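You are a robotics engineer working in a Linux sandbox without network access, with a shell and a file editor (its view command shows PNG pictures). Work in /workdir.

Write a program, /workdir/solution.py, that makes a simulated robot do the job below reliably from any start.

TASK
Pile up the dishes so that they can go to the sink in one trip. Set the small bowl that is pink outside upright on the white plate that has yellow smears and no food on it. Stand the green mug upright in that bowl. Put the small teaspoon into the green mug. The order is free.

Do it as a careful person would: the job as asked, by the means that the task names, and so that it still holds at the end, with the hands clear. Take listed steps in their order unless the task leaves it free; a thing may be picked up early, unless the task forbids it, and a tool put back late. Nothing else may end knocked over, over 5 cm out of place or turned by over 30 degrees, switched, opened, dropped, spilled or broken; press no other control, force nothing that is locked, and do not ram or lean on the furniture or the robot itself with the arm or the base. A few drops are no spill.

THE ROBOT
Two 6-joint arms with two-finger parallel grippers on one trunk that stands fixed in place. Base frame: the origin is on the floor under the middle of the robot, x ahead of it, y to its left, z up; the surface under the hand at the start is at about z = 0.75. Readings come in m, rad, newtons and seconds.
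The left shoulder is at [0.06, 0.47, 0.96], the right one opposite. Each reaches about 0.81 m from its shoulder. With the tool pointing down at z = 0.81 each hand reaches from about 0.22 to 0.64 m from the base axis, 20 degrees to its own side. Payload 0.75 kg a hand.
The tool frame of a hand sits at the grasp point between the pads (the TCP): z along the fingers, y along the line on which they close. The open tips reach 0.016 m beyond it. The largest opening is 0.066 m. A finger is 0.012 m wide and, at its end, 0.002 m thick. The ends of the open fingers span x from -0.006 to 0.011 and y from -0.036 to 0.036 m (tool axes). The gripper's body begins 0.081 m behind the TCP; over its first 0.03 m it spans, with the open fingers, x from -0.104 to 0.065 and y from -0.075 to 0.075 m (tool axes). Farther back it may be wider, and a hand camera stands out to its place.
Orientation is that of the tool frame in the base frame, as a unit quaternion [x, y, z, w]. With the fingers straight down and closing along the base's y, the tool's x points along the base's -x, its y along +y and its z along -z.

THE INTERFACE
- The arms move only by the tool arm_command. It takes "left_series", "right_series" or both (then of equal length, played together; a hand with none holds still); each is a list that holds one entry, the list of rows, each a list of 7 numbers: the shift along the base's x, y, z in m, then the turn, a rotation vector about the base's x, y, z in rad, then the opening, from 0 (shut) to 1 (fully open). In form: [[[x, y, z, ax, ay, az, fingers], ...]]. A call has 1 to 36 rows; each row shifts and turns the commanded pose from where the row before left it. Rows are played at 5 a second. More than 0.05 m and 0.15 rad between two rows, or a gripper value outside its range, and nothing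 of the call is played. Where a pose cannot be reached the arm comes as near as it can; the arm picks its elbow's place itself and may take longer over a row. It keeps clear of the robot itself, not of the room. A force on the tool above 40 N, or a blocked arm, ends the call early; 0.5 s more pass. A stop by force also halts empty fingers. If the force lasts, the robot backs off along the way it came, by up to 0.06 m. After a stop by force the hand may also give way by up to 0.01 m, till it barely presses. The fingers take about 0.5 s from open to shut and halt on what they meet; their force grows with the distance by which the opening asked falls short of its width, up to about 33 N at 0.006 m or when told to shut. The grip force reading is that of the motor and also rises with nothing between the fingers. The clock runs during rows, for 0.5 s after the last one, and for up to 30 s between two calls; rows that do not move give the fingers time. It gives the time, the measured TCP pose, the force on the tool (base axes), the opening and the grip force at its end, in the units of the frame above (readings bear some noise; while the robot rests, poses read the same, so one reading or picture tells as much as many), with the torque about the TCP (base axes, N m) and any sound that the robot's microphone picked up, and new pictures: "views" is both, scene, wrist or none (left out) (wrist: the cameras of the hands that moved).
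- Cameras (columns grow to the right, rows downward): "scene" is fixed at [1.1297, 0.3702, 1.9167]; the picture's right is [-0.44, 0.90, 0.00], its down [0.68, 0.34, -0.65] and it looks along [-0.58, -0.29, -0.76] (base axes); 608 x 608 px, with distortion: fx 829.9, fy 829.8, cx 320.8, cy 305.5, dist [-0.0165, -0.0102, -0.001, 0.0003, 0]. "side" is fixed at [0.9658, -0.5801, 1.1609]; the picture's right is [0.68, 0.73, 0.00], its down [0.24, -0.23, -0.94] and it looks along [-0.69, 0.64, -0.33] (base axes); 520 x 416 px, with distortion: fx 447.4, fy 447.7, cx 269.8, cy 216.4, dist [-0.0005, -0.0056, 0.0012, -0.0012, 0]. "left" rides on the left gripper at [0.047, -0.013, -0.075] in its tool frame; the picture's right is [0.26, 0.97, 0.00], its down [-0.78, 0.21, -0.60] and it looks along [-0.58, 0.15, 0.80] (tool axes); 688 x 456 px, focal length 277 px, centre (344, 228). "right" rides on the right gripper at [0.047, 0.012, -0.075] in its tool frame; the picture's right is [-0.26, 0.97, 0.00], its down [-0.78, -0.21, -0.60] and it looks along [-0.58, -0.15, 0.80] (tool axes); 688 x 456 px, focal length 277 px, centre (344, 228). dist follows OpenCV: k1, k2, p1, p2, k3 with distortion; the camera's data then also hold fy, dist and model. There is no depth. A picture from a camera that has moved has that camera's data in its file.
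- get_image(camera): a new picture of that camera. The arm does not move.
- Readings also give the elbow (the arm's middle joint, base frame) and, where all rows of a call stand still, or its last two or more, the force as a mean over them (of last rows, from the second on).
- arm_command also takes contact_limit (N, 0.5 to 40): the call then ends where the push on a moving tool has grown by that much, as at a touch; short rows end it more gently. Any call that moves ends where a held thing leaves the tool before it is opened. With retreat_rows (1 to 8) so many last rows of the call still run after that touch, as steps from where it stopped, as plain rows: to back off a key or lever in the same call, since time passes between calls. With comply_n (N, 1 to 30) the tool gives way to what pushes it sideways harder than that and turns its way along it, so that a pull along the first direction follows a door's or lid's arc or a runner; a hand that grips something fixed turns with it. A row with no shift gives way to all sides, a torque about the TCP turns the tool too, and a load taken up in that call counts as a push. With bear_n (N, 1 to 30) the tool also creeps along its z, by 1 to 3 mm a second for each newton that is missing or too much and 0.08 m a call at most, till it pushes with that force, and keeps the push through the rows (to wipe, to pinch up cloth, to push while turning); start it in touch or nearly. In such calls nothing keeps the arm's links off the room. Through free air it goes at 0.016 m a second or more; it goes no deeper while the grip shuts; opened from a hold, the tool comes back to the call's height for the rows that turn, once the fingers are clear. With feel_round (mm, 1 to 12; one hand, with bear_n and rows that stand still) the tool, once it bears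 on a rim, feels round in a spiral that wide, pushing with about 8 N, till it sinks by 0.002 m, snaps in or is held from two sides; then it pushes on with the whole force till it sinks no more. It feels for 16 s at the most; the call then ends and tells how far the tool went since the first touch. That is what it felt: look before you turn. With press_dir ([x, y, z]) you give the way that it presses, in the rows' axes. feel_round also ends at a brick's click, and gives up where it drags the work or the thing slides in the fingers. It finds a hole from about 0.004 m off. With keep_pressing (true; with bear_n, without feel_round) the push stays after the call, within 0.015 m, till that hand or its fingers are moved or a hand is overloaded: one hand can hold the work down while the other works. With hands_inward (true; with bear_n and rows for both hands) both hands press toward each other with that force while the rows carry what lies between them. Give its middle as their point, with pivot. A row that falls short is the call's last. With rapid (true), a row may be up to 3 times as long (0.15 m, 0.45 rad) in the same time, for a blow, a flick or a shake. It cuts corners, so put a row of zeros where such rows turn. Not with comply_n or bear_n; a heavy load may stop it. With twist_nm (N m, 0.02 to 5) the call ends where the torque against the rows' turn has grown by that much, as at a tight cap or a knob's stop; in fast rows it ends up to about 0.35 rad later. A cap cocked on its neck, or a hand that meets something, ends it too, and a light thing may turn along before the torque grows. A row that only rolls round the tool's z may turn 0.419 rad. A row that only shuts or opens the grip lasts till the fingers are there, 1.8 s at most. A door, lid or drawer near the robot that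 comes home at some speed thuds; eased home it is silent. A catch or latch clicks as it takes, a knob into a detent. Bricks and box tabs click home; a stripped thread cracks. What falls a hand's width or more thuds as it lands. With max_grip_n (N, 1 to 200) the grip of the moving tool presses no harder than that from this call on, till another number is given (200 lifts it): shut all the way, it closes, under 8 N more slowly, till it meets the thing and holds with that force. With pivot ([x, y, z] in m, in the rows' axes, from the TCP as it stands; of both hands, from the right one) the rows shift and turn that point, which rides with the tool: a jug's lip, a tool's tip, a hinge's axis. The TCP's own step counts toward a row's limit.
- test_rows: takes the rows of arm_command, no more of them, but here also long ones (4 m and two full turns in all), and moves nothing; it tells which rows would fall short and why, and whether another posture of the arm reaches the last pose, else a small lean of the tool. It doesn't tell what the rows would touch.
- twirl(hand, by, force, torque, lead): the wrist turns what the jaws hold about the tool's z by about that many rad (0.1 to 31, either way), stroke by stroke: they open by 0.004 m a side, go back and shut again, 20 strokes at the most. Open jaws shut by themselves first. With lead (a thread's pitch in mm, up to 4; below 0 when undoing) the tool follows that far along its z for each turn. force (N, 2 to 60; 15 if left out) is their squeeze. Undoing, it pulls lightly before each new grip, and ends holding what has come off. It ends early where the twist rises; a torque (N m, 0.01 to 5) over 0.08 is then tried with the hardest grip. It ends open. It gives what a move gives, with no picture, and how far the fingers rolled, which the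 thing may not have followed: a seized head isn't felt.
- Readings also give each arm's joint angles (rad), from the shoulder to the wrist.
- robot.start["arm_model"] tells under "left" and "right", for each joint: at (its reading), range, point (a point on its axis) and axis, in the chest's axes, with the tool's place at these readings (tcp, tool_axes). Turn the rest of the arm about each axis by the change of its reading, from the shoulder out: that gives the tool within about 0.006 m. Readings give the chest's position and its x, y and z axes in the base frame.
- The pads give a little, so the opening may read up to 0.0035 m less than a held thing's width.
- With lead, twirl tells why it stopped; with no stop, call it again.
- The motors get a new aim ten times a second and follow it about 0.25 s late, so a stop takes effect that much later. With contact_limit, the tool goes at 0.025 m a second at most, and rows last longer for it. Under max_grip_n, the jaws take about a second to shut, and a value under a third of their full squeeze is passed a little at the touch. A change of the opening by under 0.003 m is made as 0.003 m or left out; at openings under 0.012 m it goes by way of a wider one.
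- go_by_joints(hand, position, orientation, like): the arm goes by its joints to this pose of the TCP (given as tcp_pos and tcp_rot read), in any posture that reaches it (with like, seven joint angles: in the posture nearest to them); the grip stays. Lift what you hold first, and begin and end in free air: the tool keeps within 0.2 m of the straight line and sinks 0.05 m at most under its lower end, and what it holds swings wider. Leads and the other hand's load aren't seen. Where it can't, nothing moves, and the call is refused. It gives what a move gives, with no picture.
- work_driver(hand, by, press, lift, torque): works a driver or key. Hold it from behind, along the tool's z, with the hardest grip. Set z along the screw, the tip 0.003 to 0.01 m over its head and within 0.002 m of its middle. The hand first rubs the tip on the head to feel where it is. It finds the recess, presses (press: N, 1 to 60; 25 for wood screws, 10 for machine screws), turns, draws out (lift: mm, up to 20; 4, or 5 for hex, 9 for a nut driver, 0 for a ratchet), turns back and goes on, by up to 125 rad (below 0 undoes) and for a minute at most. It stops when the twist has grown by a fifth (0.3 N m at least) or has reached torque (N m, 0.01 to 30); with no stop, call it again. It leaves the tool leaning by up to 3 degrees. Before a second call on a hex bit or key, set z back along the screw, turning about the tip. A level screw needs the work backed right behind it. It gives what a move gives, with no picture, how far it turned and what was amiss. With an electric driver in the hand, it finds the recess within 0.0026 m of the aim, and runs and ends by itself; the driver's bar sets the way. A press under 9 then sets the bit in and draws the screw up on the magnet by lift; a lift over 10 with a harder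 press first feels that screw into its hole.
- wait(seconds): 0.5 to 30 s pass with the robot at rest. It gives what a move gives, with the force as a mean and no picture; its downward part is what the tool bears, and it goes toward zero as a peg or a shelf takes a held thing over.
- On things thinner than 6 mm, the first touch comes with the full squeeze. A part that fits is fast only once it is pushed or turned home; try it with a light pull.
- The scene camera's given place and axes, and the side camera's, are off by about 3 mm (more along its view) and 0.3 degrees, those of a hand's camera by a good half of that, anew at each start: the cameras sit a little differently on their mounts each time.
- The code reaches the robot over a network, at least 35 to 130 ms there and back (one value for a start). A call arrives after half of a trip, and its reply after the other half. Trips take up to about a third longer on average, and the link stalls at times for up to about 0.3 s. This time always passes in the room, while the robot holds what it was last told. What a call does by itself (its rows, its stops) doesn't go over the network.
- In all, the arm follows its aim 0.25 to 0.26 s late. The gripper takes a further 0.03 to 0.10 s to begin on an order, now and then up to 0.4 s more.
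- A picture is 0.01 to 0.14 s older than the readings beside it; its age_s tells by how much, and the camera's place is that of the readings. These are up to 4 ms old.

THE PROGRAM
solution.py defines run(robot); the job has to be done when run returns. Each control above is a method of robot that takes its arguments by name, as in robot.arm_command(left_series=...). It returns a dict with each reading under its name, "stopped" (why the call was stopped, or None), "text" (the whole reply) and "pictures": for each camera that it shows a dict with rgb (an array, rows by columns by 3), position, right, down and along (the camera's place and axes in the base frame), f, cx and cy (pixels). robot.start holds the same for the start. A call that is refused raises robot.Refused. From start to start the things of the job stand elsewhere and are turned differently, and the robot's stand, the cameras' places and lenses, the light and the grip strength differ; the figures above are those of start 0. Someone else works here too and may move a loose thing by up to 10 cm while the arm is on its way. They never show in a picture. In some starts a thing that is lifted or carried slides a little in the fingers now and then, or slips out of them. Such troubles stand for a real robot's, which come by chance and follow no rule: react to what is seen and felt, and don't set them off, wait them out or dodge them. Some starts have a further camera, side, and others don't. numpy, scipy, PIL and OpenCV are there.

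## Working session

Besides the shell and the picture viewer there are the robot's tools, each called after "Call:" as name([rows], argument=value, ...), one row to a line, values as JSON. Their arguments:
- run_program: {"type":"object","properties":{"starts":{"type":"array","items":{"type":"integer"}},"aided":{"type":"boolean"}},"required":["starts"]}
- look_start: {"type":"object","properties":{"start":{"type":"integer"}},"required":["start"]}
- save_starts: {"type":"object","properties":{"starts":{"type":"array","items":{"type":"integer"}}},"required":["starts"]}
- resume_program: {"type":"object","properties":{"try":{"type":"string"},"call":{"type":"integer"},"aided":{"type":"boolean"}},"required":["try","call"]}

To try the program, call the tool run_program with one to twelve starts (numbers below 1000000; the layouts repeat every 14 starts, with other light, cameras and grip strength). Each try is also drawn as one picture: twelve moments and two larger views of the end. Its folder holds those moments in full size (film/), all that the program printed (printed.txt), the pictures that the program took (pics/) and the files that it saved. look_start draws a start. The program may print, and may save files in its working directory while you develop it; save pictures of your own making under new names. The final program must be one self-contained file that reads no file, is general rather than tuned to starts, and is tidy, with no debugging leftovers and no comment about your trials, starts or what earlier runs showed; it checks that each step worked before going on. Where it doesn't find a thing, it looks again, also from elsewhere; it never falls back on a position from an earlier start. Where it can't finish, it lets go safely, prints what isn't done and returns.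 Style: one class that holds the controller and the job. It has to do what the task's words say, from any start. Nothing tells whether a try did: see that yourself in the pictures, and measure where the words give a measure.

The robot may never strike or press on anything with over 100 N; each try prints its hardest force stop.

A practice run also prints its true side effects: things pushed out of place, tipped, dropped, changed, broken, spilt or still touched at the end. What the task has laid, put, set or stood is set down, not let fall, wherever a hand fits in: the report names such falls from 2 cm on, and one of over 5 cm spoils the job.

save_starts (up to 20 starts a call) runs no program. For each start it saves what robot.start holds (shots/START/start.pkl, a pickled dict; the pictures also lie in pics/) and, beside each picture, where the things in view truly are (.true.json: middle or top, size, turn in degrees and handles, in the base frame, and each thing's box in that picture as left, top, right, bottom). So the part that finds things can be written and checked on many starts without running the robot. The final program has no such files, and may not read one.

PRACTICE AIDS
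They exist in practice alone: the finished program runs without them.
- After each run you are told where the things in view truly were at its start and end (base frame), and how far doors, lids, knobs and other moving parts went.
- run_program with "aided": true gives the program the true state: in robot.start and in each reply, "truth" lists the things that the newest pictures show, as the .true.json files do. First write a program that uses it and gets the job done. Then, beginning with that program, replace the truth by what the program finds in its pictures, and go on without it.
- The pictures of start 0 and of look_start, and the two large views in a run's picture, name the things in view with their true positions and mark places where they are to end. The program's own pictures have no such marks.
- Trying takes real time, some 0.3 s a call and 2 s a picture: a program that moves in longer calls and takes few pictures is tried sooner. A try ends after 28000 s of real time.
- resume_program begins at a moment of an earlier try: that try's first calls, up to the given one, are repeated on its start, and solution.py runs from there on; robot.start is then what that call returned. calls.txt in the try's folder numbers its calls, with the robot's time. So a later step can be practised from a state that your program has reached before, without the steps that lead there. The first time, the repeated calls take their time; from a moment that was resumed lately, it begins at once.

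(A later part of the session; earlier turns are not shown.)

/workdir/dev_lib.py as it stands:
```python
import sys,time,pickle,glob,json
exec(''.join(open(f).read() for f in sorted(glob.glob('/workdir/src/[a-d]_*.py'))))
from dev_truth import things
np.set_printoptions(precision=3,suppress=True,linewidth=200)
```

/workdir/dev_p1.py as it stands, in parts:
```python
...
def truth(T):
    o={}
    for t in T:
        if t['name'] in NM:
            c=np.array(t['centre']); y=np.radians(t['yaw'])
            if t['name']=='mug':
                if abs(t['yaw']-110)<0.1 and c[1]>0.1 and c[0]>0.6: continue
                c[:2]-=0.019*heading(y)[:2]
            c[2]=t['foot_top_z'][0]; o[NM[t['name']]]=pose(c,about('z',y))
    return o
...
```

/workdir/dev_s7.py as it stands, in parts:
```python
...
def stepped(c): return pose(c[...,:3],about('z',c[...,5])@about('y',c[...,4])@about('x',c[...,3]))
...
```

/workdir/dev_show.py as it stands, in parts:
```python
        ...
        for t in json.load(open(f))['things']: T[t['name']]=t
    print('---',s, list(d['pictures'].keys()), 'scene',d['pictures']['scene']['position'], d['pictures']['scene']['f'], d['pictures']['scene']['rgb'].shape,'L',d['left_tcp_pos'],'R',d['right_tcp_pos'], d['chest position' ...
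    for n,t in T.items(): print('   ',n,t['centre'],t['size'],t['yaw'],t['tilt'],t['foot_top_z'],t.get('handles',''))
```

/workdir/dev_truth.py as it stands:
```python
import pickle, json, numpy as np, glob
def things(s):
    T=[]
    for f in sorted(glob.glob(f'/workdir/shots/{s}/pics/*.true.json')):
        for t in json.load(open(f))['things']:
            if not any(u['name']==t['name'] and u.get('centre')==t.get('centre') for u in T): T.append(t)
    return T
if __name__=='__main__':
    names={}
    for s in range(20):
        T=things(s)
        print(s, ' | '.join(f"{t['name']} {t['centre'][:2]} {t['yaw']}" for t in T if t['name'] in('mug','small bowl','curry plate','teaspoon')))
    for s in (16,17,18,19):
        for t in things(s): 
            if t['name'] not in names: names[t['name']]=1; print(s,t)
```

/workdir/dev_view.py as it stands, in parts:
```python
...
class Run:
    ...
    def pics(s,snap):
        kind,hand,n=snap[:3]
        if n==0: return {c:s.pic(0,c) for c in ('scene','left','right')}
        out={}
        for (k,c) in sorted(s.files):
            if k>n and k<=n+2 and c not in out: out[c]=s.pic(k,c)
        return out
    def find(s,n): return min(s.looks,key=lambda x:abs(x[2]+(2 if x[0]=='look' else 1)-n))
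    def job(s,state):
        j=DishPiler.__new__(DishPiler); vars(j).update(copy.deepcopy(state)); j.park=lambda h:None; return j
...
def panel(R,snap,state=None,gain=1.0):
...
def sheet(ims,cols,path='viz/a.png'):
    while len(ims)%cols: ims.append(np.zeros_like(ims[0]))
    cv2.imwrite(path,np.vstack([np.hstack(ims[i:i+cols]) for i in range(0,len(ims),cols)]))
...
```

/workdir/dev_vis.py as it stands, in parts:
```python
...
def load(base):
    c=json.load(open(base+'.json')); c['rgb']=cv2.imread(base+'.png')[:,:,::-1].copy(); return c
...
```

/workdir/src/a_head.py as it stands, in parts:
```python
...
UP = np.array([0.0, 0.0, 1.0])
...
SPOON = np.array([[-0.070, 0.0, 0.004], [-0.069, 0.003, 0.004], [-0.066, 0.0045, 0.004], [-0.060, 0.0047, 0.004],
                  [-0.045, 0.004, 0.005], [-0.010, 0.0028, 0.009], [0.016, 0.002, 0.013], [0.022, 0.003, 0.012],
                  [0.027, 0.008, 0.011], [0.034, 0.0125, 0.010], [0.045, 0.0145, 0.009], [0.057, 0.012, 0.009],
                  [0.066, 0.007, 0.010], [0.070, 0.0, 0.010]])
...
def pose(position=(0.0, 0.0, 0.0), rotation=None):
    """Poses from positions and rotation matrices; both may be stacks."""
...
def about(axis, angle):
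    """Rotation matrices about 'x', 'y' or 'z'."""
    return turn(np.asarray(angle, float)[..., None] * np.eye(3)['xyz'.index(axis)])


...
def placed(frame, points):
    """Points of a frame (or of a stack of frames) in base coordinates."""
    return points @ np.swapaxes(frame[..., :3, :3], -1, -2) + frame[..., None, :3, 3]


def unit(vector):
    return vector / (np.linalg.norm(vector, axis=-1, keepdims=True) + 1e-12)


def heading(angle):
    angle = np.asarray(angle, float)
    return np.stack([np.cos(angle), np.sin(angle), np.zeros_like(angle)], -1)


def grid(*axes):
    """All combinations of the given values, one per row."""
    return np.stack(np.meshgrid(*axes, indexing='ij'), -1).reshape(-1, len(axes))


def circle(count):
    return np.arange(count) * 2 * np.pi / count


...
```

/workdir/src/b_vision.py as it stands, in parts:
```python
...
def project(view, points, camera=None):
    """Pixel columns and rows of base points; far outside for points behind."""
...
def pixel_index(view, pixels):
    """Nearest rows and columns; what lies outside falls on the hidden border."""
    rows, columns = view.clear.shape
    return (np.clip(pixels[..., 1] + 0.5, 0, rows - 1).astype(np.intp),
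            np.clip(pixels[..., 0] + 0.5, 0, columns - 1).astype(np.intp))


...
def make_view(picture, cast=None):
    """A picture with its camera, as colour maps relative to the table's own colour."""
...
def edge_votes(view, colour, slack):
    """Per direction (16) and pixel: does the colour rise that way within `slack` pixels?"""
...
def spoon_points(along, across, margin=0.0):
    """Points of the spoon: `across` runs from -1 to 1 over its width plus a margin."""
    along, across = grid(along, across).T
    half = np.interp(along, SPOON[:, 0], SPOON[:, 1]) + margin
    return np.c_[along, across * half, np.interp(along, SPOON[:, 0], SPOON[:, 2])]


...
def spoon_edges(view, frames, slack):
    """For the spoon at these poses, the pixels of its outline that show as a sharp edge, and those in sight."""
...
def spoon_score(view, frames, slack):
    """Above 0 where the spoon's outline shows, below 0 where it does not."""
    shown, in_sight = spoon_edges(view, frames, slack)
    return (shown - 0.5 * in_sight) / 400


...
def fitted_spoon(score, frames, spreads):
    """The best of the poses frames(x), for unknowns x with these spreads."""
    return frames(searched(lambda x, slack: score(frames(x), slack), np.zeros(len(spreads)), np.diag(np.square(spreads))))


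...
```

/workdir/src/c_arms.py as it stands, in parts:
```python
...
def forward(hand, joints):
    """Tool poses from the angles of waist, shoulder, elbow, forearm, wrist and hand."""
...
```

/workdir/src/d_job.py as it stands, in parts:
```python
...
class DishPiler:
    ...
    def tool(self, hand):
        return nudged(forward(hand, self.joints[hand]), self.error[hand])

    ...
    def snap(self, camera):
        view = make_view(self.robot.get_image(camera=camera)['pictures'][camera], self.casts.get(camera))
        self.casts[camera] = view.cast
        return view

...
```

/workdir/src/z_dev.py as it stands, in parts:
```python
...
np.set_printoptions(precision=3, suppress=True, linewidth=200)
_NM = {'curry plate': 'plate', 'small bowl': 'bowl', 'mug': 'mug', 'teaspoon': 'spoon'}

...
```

View /workdir/viz/a.png

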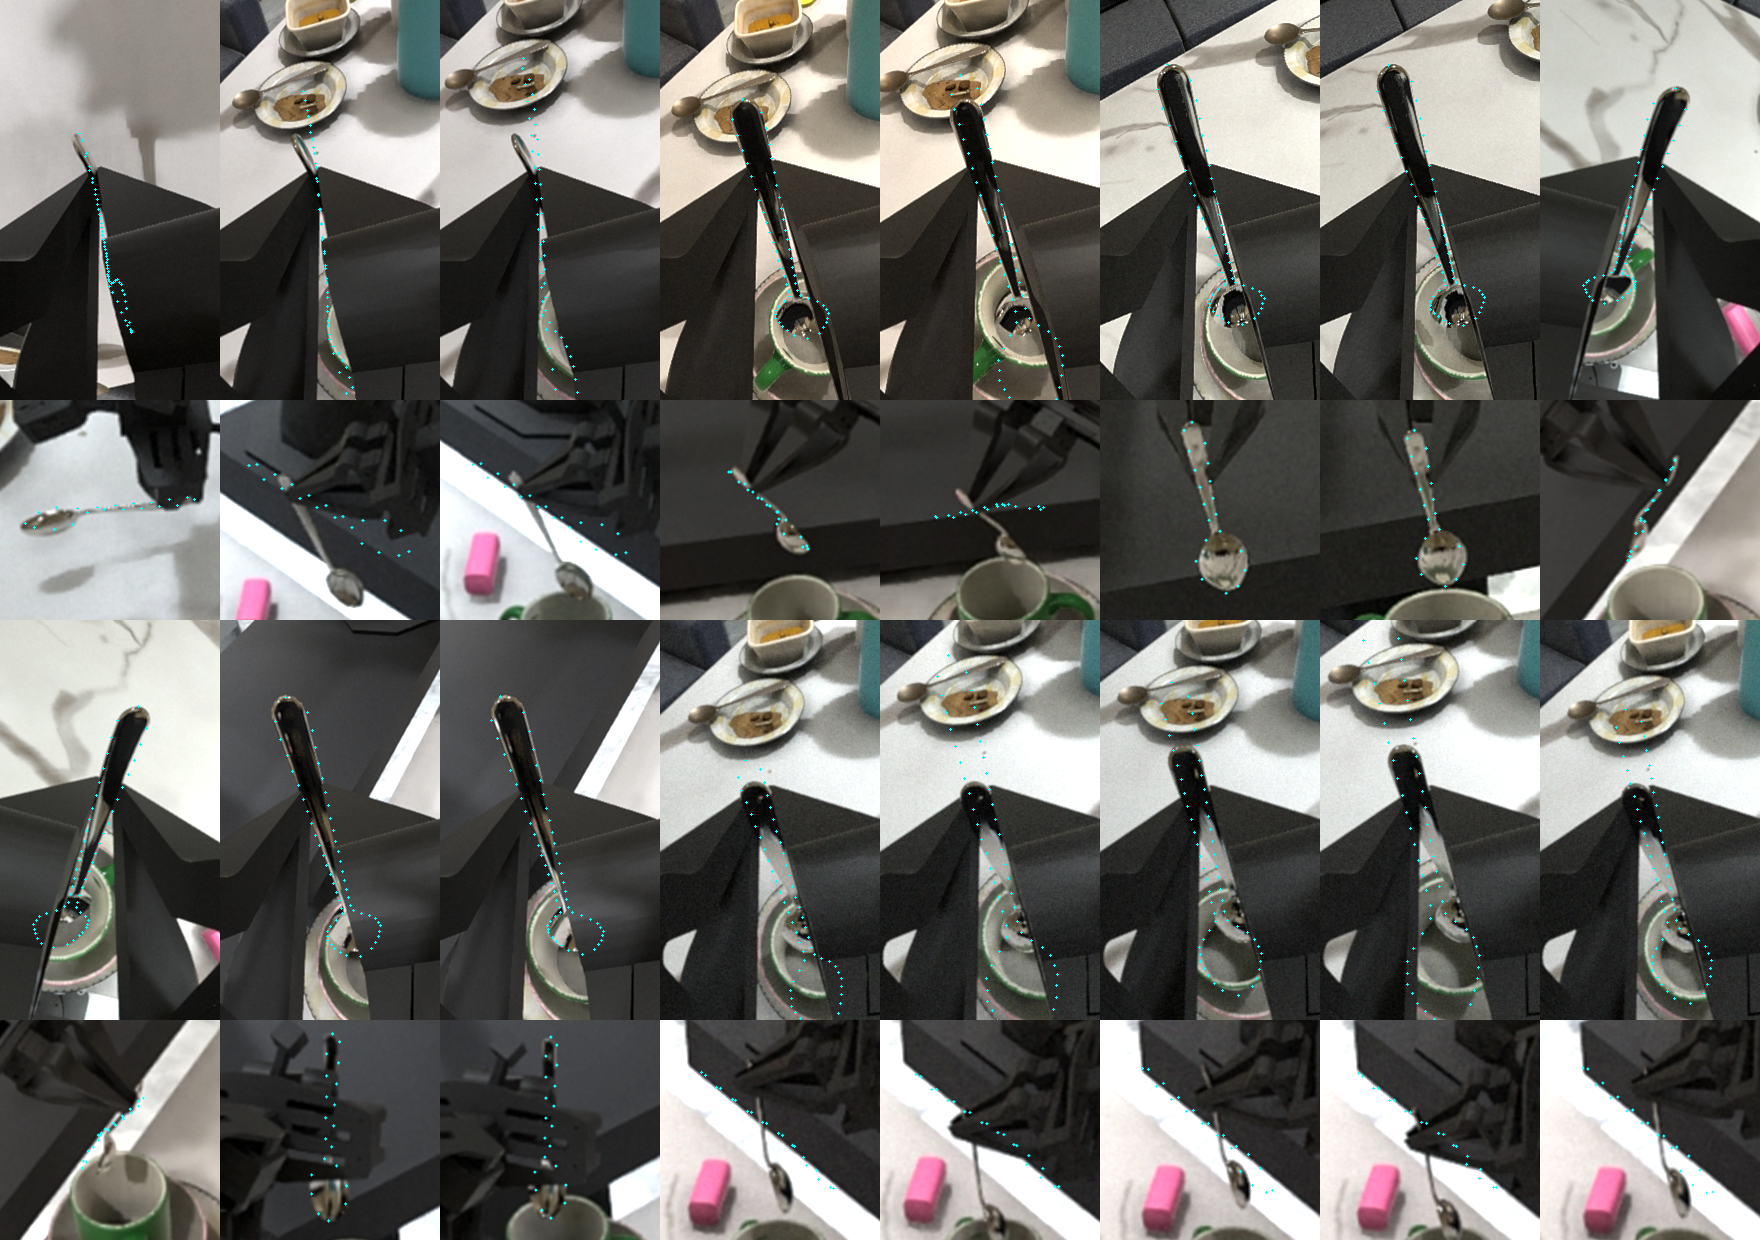

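```bash
cd /workdir && cat > dev_s8.py <<'E'
from dev_view import *
import os
if not os.path.exists('viz/inmug.pkl'):
    H=[]
    for t in ['012_start1','012_start2','012_start4','012_start6','012_start7','012_start8']:
        R=Run(t)
        for s in R.looks:
            kind,hand,n,before,after,truth=s
            if kind=='look' and after['gap'][hand]>0.06:
                P=R.pics(s); j=R.job(after)
                H.append((t,n+2,P[hand],j.tool(hand)@np.linalg.inv(forward(hand,j.joints[hand])),j.things['mug'],after['casts'][hand],truth['spoon']['centre'][2]>0.8))
    pickle.dump(H,open('viz/inmug.pkl','wb'))
H=pickle.load(open('viz/inmug.pkl','rb'))
def in_mug(view,mug):
    def frames(x):
        return mug@pose(rotation=about('z',x[...,6]))@pose((0.018,0,0.01),about('y',np.radians(60)))@pose((-0.1,0,0))@pose((0.1,0,0))@stepped(x[...,:6]*[1,1,1,1,1,1])@pose(-SPOON[-1]*(1,0,0)-(0,0,0.007))
    return frames
def F(mug):
    def frames(x):
        # tip on the floor, handle over the rim
        tip=np.stack([0.018+x[...,0],x[...,1],0.008+x[...,2]],-1); d=unit(tip-(-0.033,0,0.095))
        y=unit(np.cross(UP,d)); return mug@pose(rotation=about('z',x[...,4]))@pose(tip,np.stack([d,y,np.cross(d,y)],-1)@about('x',x[...,3]))@pose((-0.07,0,-0.007))
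    return frames
ims=[]
for t,n,P,fix,mug,cast,pos in H:
    w=make_view(P,cast); w.camera=fix@w.camera; w.clear[2:140,2:-2]=True; w.open_to['dark']=w.clear&~w.painted['pink']&~w.painted['green']
    f=fitted_spoon(lambda f,s:spoon_score(w,f,s),F(mug),[0.01,0.012,0.003,1.5,2.5]); a,b=spoon_edges(w,f,2)
    print(t[4:],n,pos,'%.0f/%.0f %.2f'%(a,b,a/max(b,1)),end=' | ')
    A=np.ascontiguousarray(P['rgb'][:,:,::-1]); U=project(w,placed(f,spoon_points(np.arange(-.07,.0701,.007),(-1,1))))
    for u in U: cv2.circle(A,tuple(int(round(k)) for k in u),1,(255,255,0),-1)
    c=project(w,(mug[:3,3]+0.07*UP)[None])[0]; ims.append(cv2.getRectSubPix(A,(260,260),tuple(map(float,c))))
sheet(ims,7)
E
python dev_s8.py
```

```text
start1 66 False 100/184 0.54 | start1 76 False 136/177 0.77 | start1 123 True 258/278 0.93 | start2 104 False 137/204 0.67 | start2 149 True 285/300 0.95 | start4 120 False 155/161 0.96 | start4 160 True 270/283 0.95 | start6 152 False 104/167 0.62 | start6 191 True 28/246 0.11 | start7 73 False 104/171 0.61 | start7 109 False 17/216 0.08 | start7 145 False 100/209 0.48 | start7 180 False 26/235 0.11 | start7 221 True 57/240 0.24 | start8 131 False 97/189 0.52 | start8 210 False 114/158 0.72 | start8 274 False 104/187 0.56 | start8 332 True 255/277 0.92 | 
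```

View /workdir/viz/a.png

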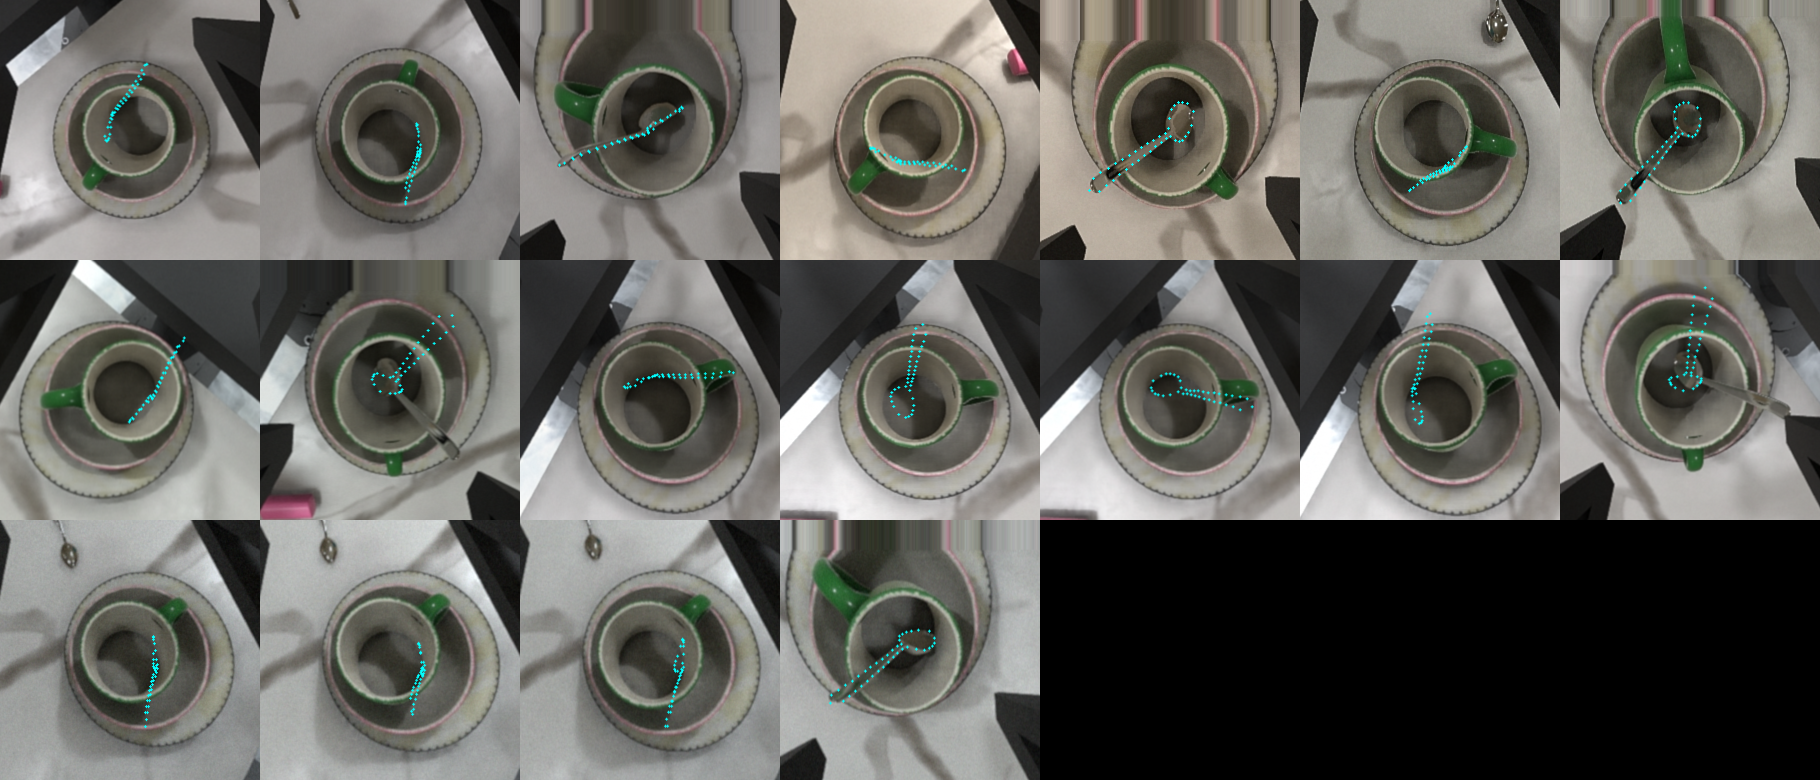

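```bash
cd /workdir && cat > dev_s8.py <<'E'
from dev_view import *
H=pickle.load(open('viz/inmug.pkl','rb'))
def crossing(view,mug):
    heights=np.arange(0.04,0.086,0.004); wall=(0.033*heading(circle(240))+heights[:,None,None]*UP)
    eye=placed(np.linalg.inv(mug),view.camera[None,:3,3])[0]
    through=wall+(eye-wall)*((0.095-wall[...,2])/(eye[2]-wall[...,2]))[...,None]
    open_=np.linalg.norm(through[...,:2],axis=-1)<0.032
    px=project(view,placed(mug,wall.reshape(-1,3))).reshape(len(heights),-1,2)
    shade=map_coordinates(view.maps['dark'],[px[...,1],px[...,0]],order=1)
    out=[]
    for k in (2,4):
        bend=np.abs(np.roll(shade,k,1)+np.roll(shade,-k,1)-2*shade)*open_*np.roll(open_,k,1)*np.roll(open_,-k,1)
        out+= [np.percentile(bend.max(1),30),np.median(bend.max(1))]
    return np.round(out,3),open_.mean().round(2)
for t,n,P,fix,mug,cast,pos in sorted(H,key=lambda h:h[-1]):
    w=make_view(P,cast); w.camera=fix@w.camera
    print(t[4:],n,pos,*crossing(w,mug))
E
python dev_s8.py
```

```text
start1 66 False [0.044 0.066 0.074 0.174] 1.0
start1 76 False [0.055 0.063 0.108 0.112] 0.9
start2 104 False [0.042 0.05  0.077 0.09 ] 0.72
start4 120 False [0.028 0.034 0.05  0.055] 0.67
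start6 152 False [0.021 0.029 0.057 0.067] 0.98
start7 73 False [0.063 0.068 0.155 0.172] 0.97
start7 109 False [0.052 0.056 0.116 0.13 ] 1.0
start7 145 False [0.05  0.055 0.117 0.125] 1.0
start7 180 False [0.057 0.068 0.149 0.162] 0.96
start8 131 False [0.066 0.069 0.18  0.188] 0.92
start8 210 False [0.034 0.035 0.048 0.052] 0.74
start8 274 False [0.042 0.062 0.059 0.096] 0.9
start1 123 True [0.106 0.117 0.172 0.176] 0.69
start2 149 True [0.122 0.134 0.161 0.182] 0.7
start4 160 True [0.238 0.26  0.266 0.308] 0.55
start6 191 True [0.07  0.076 0.117 0.136] 0.66
start7 221 True [0.119 0.124 0.164 0.168] 0.67
start8 332 True [0.153 0.171 0.21  0.239] 0.69
```

```bash
cd /workdir && cat > dev_s8.py <<'E'
from dev_view import *
H=pickle.load(open('viz/inmug.pkl','rb'))
def crossing(view,mug,slack,lo=0.5,hi=1.15):
    azimuth,aside,back=grid(circle(90),np.arange(-0.018,0.019,0.006),(0.01,0.025)).T
    tips=-back[:,None]*heading(azimuth)+aside[:,None]*heading(azimuth+np.pi/2)+0.01*UP
    rims=0.033*heading(azimuth)+0.095*UP
    px=project(view,placed(mug,tips[:,None]+np.linspace(lo,hi,24)[:,None]*(rims-tips)[:,None]))
    along=px[:,-1:]-px[:,:1]; index=pixel_index(view,px)
    d=np.round(np.arctan2(along[...,0],-along[...,1])*8/np.pi).astype(np.intp)%8
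    L=edge_votes(view,'dark',slack)
    s=np.minimum(L[(d,*index)],L[(d+8,*index)]).mean(1)/255*(np.linalg.norm(along[:,0],axis=1)>view.fx*0.03/np.linalg.norm(view.camera[:3,3]-rims[0]-mug[:3,3]))
    return round(s.max(),2)
for t,n,P,fix,mug,cast,pos in sorted(H,key=lambda h:h[-1]):
    w=make_view(P,cast); w.camera=fix@w.camera; w.clear[2:140,2:-2]=True
    print(t[4:],n,pos,[float(crossing(w,mug,s,lo,hi)) for s in (4,6) for lo,hi in ((0.5,1.15),(0.4,0.95),(0.4,1.25))])
E
python dev_s8.py
```

```text
start1 66 False [0.17, 0.06, 0.16, 0.27, 0.11, 0.26]
start1 76 False [0.19, 0.11, 0.21, 0.28, 0.21, 0.33]
start2 104 False [0.16, 0.02, 0.19, 0.21, 0.04, 0.24]
start4 120 False [0.17, 0.05, 0.23, 0.23, 0.14, 0.27]
start6 152 False [0.1, 0.0, 0.15, 0.15, 0.01, 0.21]
start7 73 False [0.22, 0.14, 0.24, 0.34, 0.24, 0.42]
start7 109 False [0.21, 0.11, 0.23, 0.31, 0.23, 0.29]
start7 145 False [0.15, 0.08, 0.2, 0.21, 0.15, 0.25]
start7 180 False [0.2, 0.12, 0.27, 0.32, 0.31, 0.42]
start8 131 False [0.16, 0.2, 0.17, 0.34, 0.42, 0.29]
start8 210 False [0.12, 0.12, 0.17, 0.22, 0.27, 0.24]
start8 274 False [0.09, 0.1, 0.13, 0.16, 0.19, 0.17]
start1 123 True [0.85, 0.91, 0.82, 0.94, 0.94, 0.95]
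start2 149 True [0.79, 0.83, 0.82, 0.98, 0.99, 0.98]
start4 160 True [0.94, 0.91, 0.91, 0.98, 0.99, 0.98]
start6 191 True [0.62, 0.75, 0.67, 0.81, 0.89, 0.83]
start7 221 True [0.61, 0.8, 0.61, 0.76, 0.91, 0.74]
start8 332 True [0.91, 0.96, 0.89, 0.99, 0.99, 0.99]
```

```bash
cd /workdir && cat > dev_m1.py <<'E'
from dev_view import *
R=Run('012_start6')
for n,name,kw,rep in R.log:
    if 62<=n<=75 or 100<=n<=111:
        T=rep.get('truth'); T=T.get('things') if isinstance(T,dict) else T
        d={t['name']:t for t in T or [] if t['name']=='small bowl' or (t['name']=='mug' and t['centre'][0]<0.5)}
        if 'mug' in d and 'small bowl' in d and name!='get_image': print(n,d['mug']['centre'],d['mug']['yaw'],d['mug']['tilt'],d['mug']['foot_top_z'],d['small bowl']['centre'],d['small bowl']['tilt'],rep.get('left_finger_gap'),rep.get('left_tcp_pos'),np.round(rep.get('left_contact_force')))
sheet([panel(R,R.find(n),gain=1.25) for n in (64,74,77,102)],2)
E
python dev_m1.py
```

```text
62 [0.293, -0.01, 0.843] 2.0 3 [0.792, 0.893] [0.282, -0.009, 0.786] 0 0.0075 [0.2433, 0.0015, 0.8824] [-3.  2. -8.]
65 [0.289, -0.011, 0.834] 2.0 3 [0.783, 0.885] [0.282, -0.009, 0.786] 0 0.0075 [0.239, 0.0003, 0.8737] [ 2. -2.  5.]
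66 [0.29, -0.011, 0.828] 2.0 3 [0.778, 0.879] [0.282, -0.009, 0.786] 0 0.0075 [0.2397, 0.0008, 0.868] [-8. 12.  2.]
67 [0.291, -0.013, 0.827] 2.0 4 [0.775, 0.878] [0.282, -0.009, 0.786] 0 0.0075 [0.2413, -0.0012, 0.866] [0. 0. 4.]
68 [0.291, -0.012, 0.823] 2.0 4 [0.771, 0.874] [0.282, -0.009, 0.786] 0 0.0075 [0.2409, -0.0006, 0.8621] [ 0. -2.  4.]
69 [0.292, -0.013, 0.822] 2.0 4 [0.77, 0.873] [0.282, -0.01, 0.786] 0 0.0075 [0.2416, -0.0012, 0.8605] [-0.  2.  7.]
70 [0.292, -0.015, 0.822] 2.0 5 [0.769, 0.874] [0.282, -0.012, 0.786] 0 0.0075 [0.2423, -0.0027, 0.86] [ 1.  1. 10.]
71 [0.293, -0.008, 0.82] -3.0 18 [0.757, 0.882] [0.282, -0.012, 0.786] 0 0.0304 [0.242, -0.0017, 0.8554] [-2.  2.  4.]
72 [0.293, -0.008, 0.82] -3.0 18 [0.757, 0.882] [0.282, -0.012, 0.786] 0 0.0304 [0.2406, 0.0008, 0.8986] [  1.  -1. -10.]
73 [0.293, -0.008, 0.82] -3.0 18 [0.757, 0.882] [0.282, -0.012, 0.786] 0 0.0304 [0.2517, 0.4679, 1.1045] [11. -3.  6.]
75 [0.293, -0.008, 0.82] -3.0 18 [0.757, 0.882] [0.282, -0.012, 0.786] 0 0.0304 [0.2508, 0.4681, 1.1042] [ 8. -1.  3.]
100 [0.286, -0.011, 0.843] -44.0 3 [0.792, 0.893] [0.276, -0.005, 0.786] 0 0.0054 [0.2353, 0.0131, 0.8743] [-5. 14. -1.]
103 [0.286, -0.012, 0.832] -44.0 3 [0.781, 0.883] [0.276, -0.005, 0.786] 0 0.0054 [0.2362, 0.0114, 0.8647] [-0. -3.  4.]
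104 [0.283, -0.012, 0.827] -44.0 3 [0.776, 0.877] [0.276, -0.005, 0.786] 0 0.0054 [0.2332, 0.0114, 0.86] [-2.  8.  0.]
105 [0.283, -0.011, 0.822] -44.0 3 [0.772, 0.872] [0.276, -0.005, 0.786] 0 0.0054 [0.2327, 0.0125, 0.8546] [-3. 10. -0.]
106 [0.283, -0.011, 0.821] -44.0 3 [0.771, 0.872] [0.276, -0.005, 0.786] 0 0.0054 [0.233, 0.012, 0.8542] [-2.  6.  5.]
107 [0.283, -0.012, 0.821] -43.0 3 [0.77, 0.872] [0.276, -0.005, 0.786] 0 0.0054 [0.2324, 0.0113, 0.8533] [ 0. -1.  8.]
108 [0.283, -0.012, 0.821] -43.0 3 [0.77, 0.872] [0.276, -0.006, 0.786] 0 0.0304 [0.2329, 0.0109, 0.8507] [0. 1. 4.]
109 [0.283, -0.012, 0.821] -43.0 3 [0.77, 0.872] [0.276, -0.006, 0.786] 0 0.0304 [0.2323, 0.0116, 0.894] [-0. -1. -8.]
110 [0.283, -0.012, 0.821] -43.0 3 [0.77, 0.872] [0.276, -0.006, 0.786] 0 0.0304 [0.2532, 0.4689, 1.1025] [11. -1.  4.]
```

View /workdir/viz/a.png

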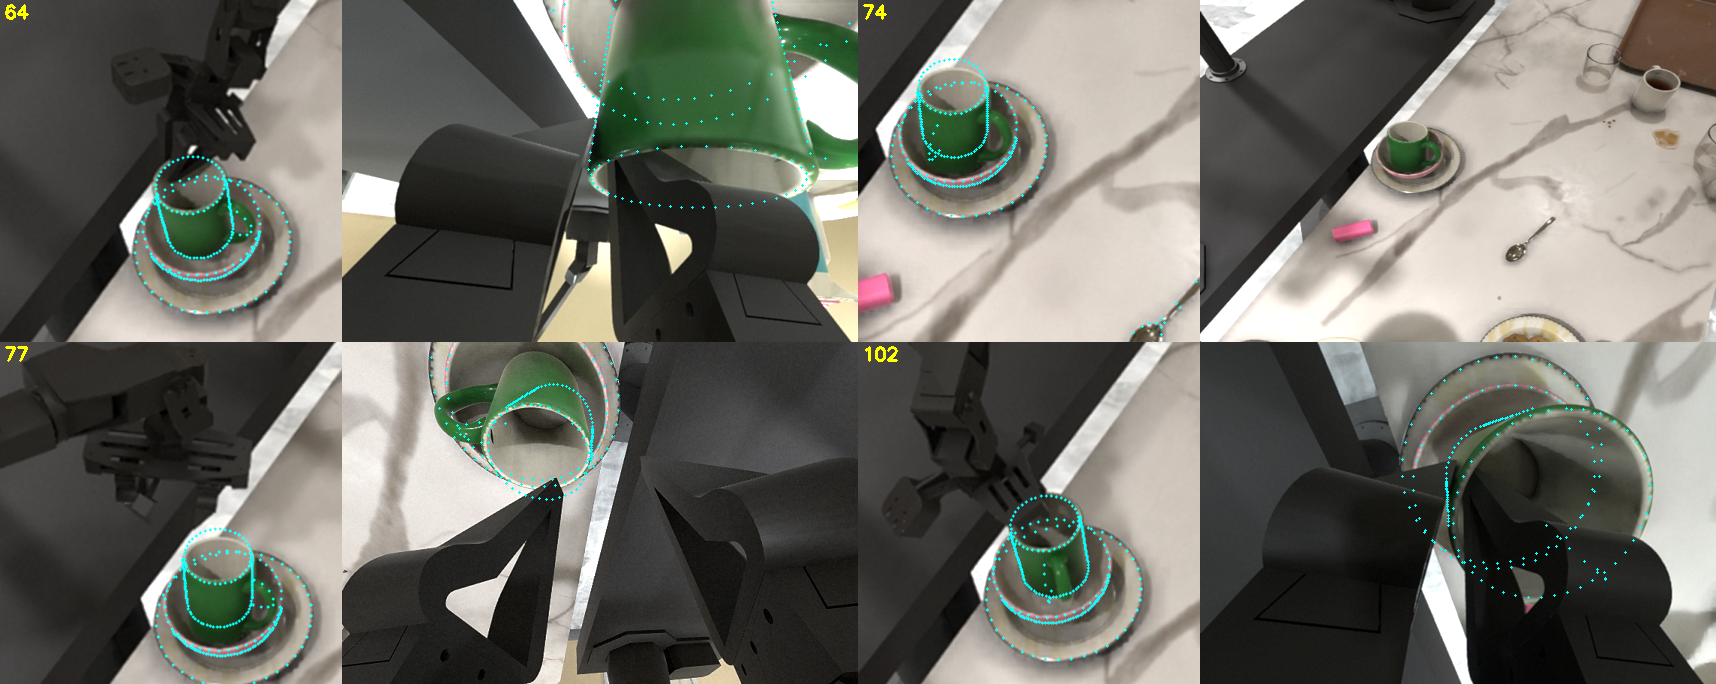

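```bash
cd /workdir && cat > dev_m2.py <<'E'
from dev_lib import *
for d in sorted(glob.glob('runs/*/log.pkl')):
    if int(d.split('/')[1][:3])<int(sys.argv[1]): continue
    log=pickle.load(open(d,'rb'))[0]; last=None; seen=None
    for n,name,kw,rep in log:
        T=rep.get('truth'); T=T.get('things') if isinstance(T,dict) else T
        D={t['name']:t for t in T or [] if t['name']=='small bowl' or (t['name']=='mug' and not(abs(t['yaw']-110)<0.2 and t['centre'][0]>0.6))}
        if len(D)<2 or name=='get_image' or 'clock' not in rep: continue
        m,b=D['mug'],D['small bowl']
        if n<6 and seen is None and 'start1' in d and '012' in d: print(m); seen=1
        if np.hypot(*np.subtract(m['centre'],b['centre'])[:2])<0.05 and min(rep['left_finger_gap'],rep['right_finger_gap'])>0.02:
            R=about('z',-np.radians(m['yaw'])); c=R@np.subtract(m['centre'],b['centre'])*1000; h=R@np.subtract(m['handles'][0],m['centre'])*1000
            row=np.r_[c,h,m['tilt']].round()
            if last is None or np.abs(row-last).max()>2: print(d[5:-8],n,'centre',row[:3],'handle',row[3:6],'tilt',m['tilt'],'bowl tilt',b['tilt']); last=row
E
python dev_m2.py 6
```

```text
009_start10 80 centre [10.  1. 35.] handle [53. -0.  8.] tilt 3 bowl tilt 0
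009_start5 75 centre [10.  2. 35.] handle [53. -0.  9.] tilt 5 bowl tilt 0
010_start0 63 centre [ 8. -1. 36.] handle [53. -1.  4.] tilt 3 bowl tilt 0
010_start2 64 centre [ 9.  1. 35.] handle [53.  0. 10.] tilt 5 bowl tilt 0
010_start4 75 centre [ 9.  1. 35.] handle [54. -0.  9.] tilt 3 bowl tilt 0
{'name': 'mug', 'centre': [0.606, -0.073, 0.797], 'size': [0.116, 0.078, 0.095], 'yaw': -130.0, 'tilt': 0, 'foot_top_z': [0.75, 0.845], 'handles': [[0.572, -0.113, 0.805]]}
012_start1 60 centre [ 7.  0. 35.] handle [54.  0.  4.] tilt 4 bowl tilt 0
012_start2 60 centre [ 9.  0. 35.] handle [54.  0.  9.] tilt 4 bowl tilt 0
012_start4 76 centre [10. -1. 35.] handle [53. -1.  9.] tilt 3 bowl tilt 0
012_start6 71 centre [11.  5. 34.] handle [53.  2. 13.] tilt 18 bowl tilt 0
012_start6 108 centre [ 9.  0. 35.] handle [53.  0. 10.] tilt 3 bowl tilt 0
012_start7 67 centre [ 9. -3. 35.] handle [53. -0.  8.] tilt 4 bowl tilt 0
012_start7 215 centre [ 9.  0. 35.] handle [53.  1.  9.] tilt 6 bowl tilt 0
012_start7 216 centre [ 9.  2. 35.] handle [53.  2.  9.] tilt 9 bowl tilt 0
012_start8 82 centre [ 7. -0. 35.] handle [54.  0.  3.] tilt 5 bowl tilt 0
012_start8 267 centre [ 9. -0. 35.] handle [53. -1.  6.] tilt 2 bowl tilt 0
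012_start8 326 centre [11. -0. 34.] handle [52. -0. 14.] tilt 6 bowl tilt 0
```

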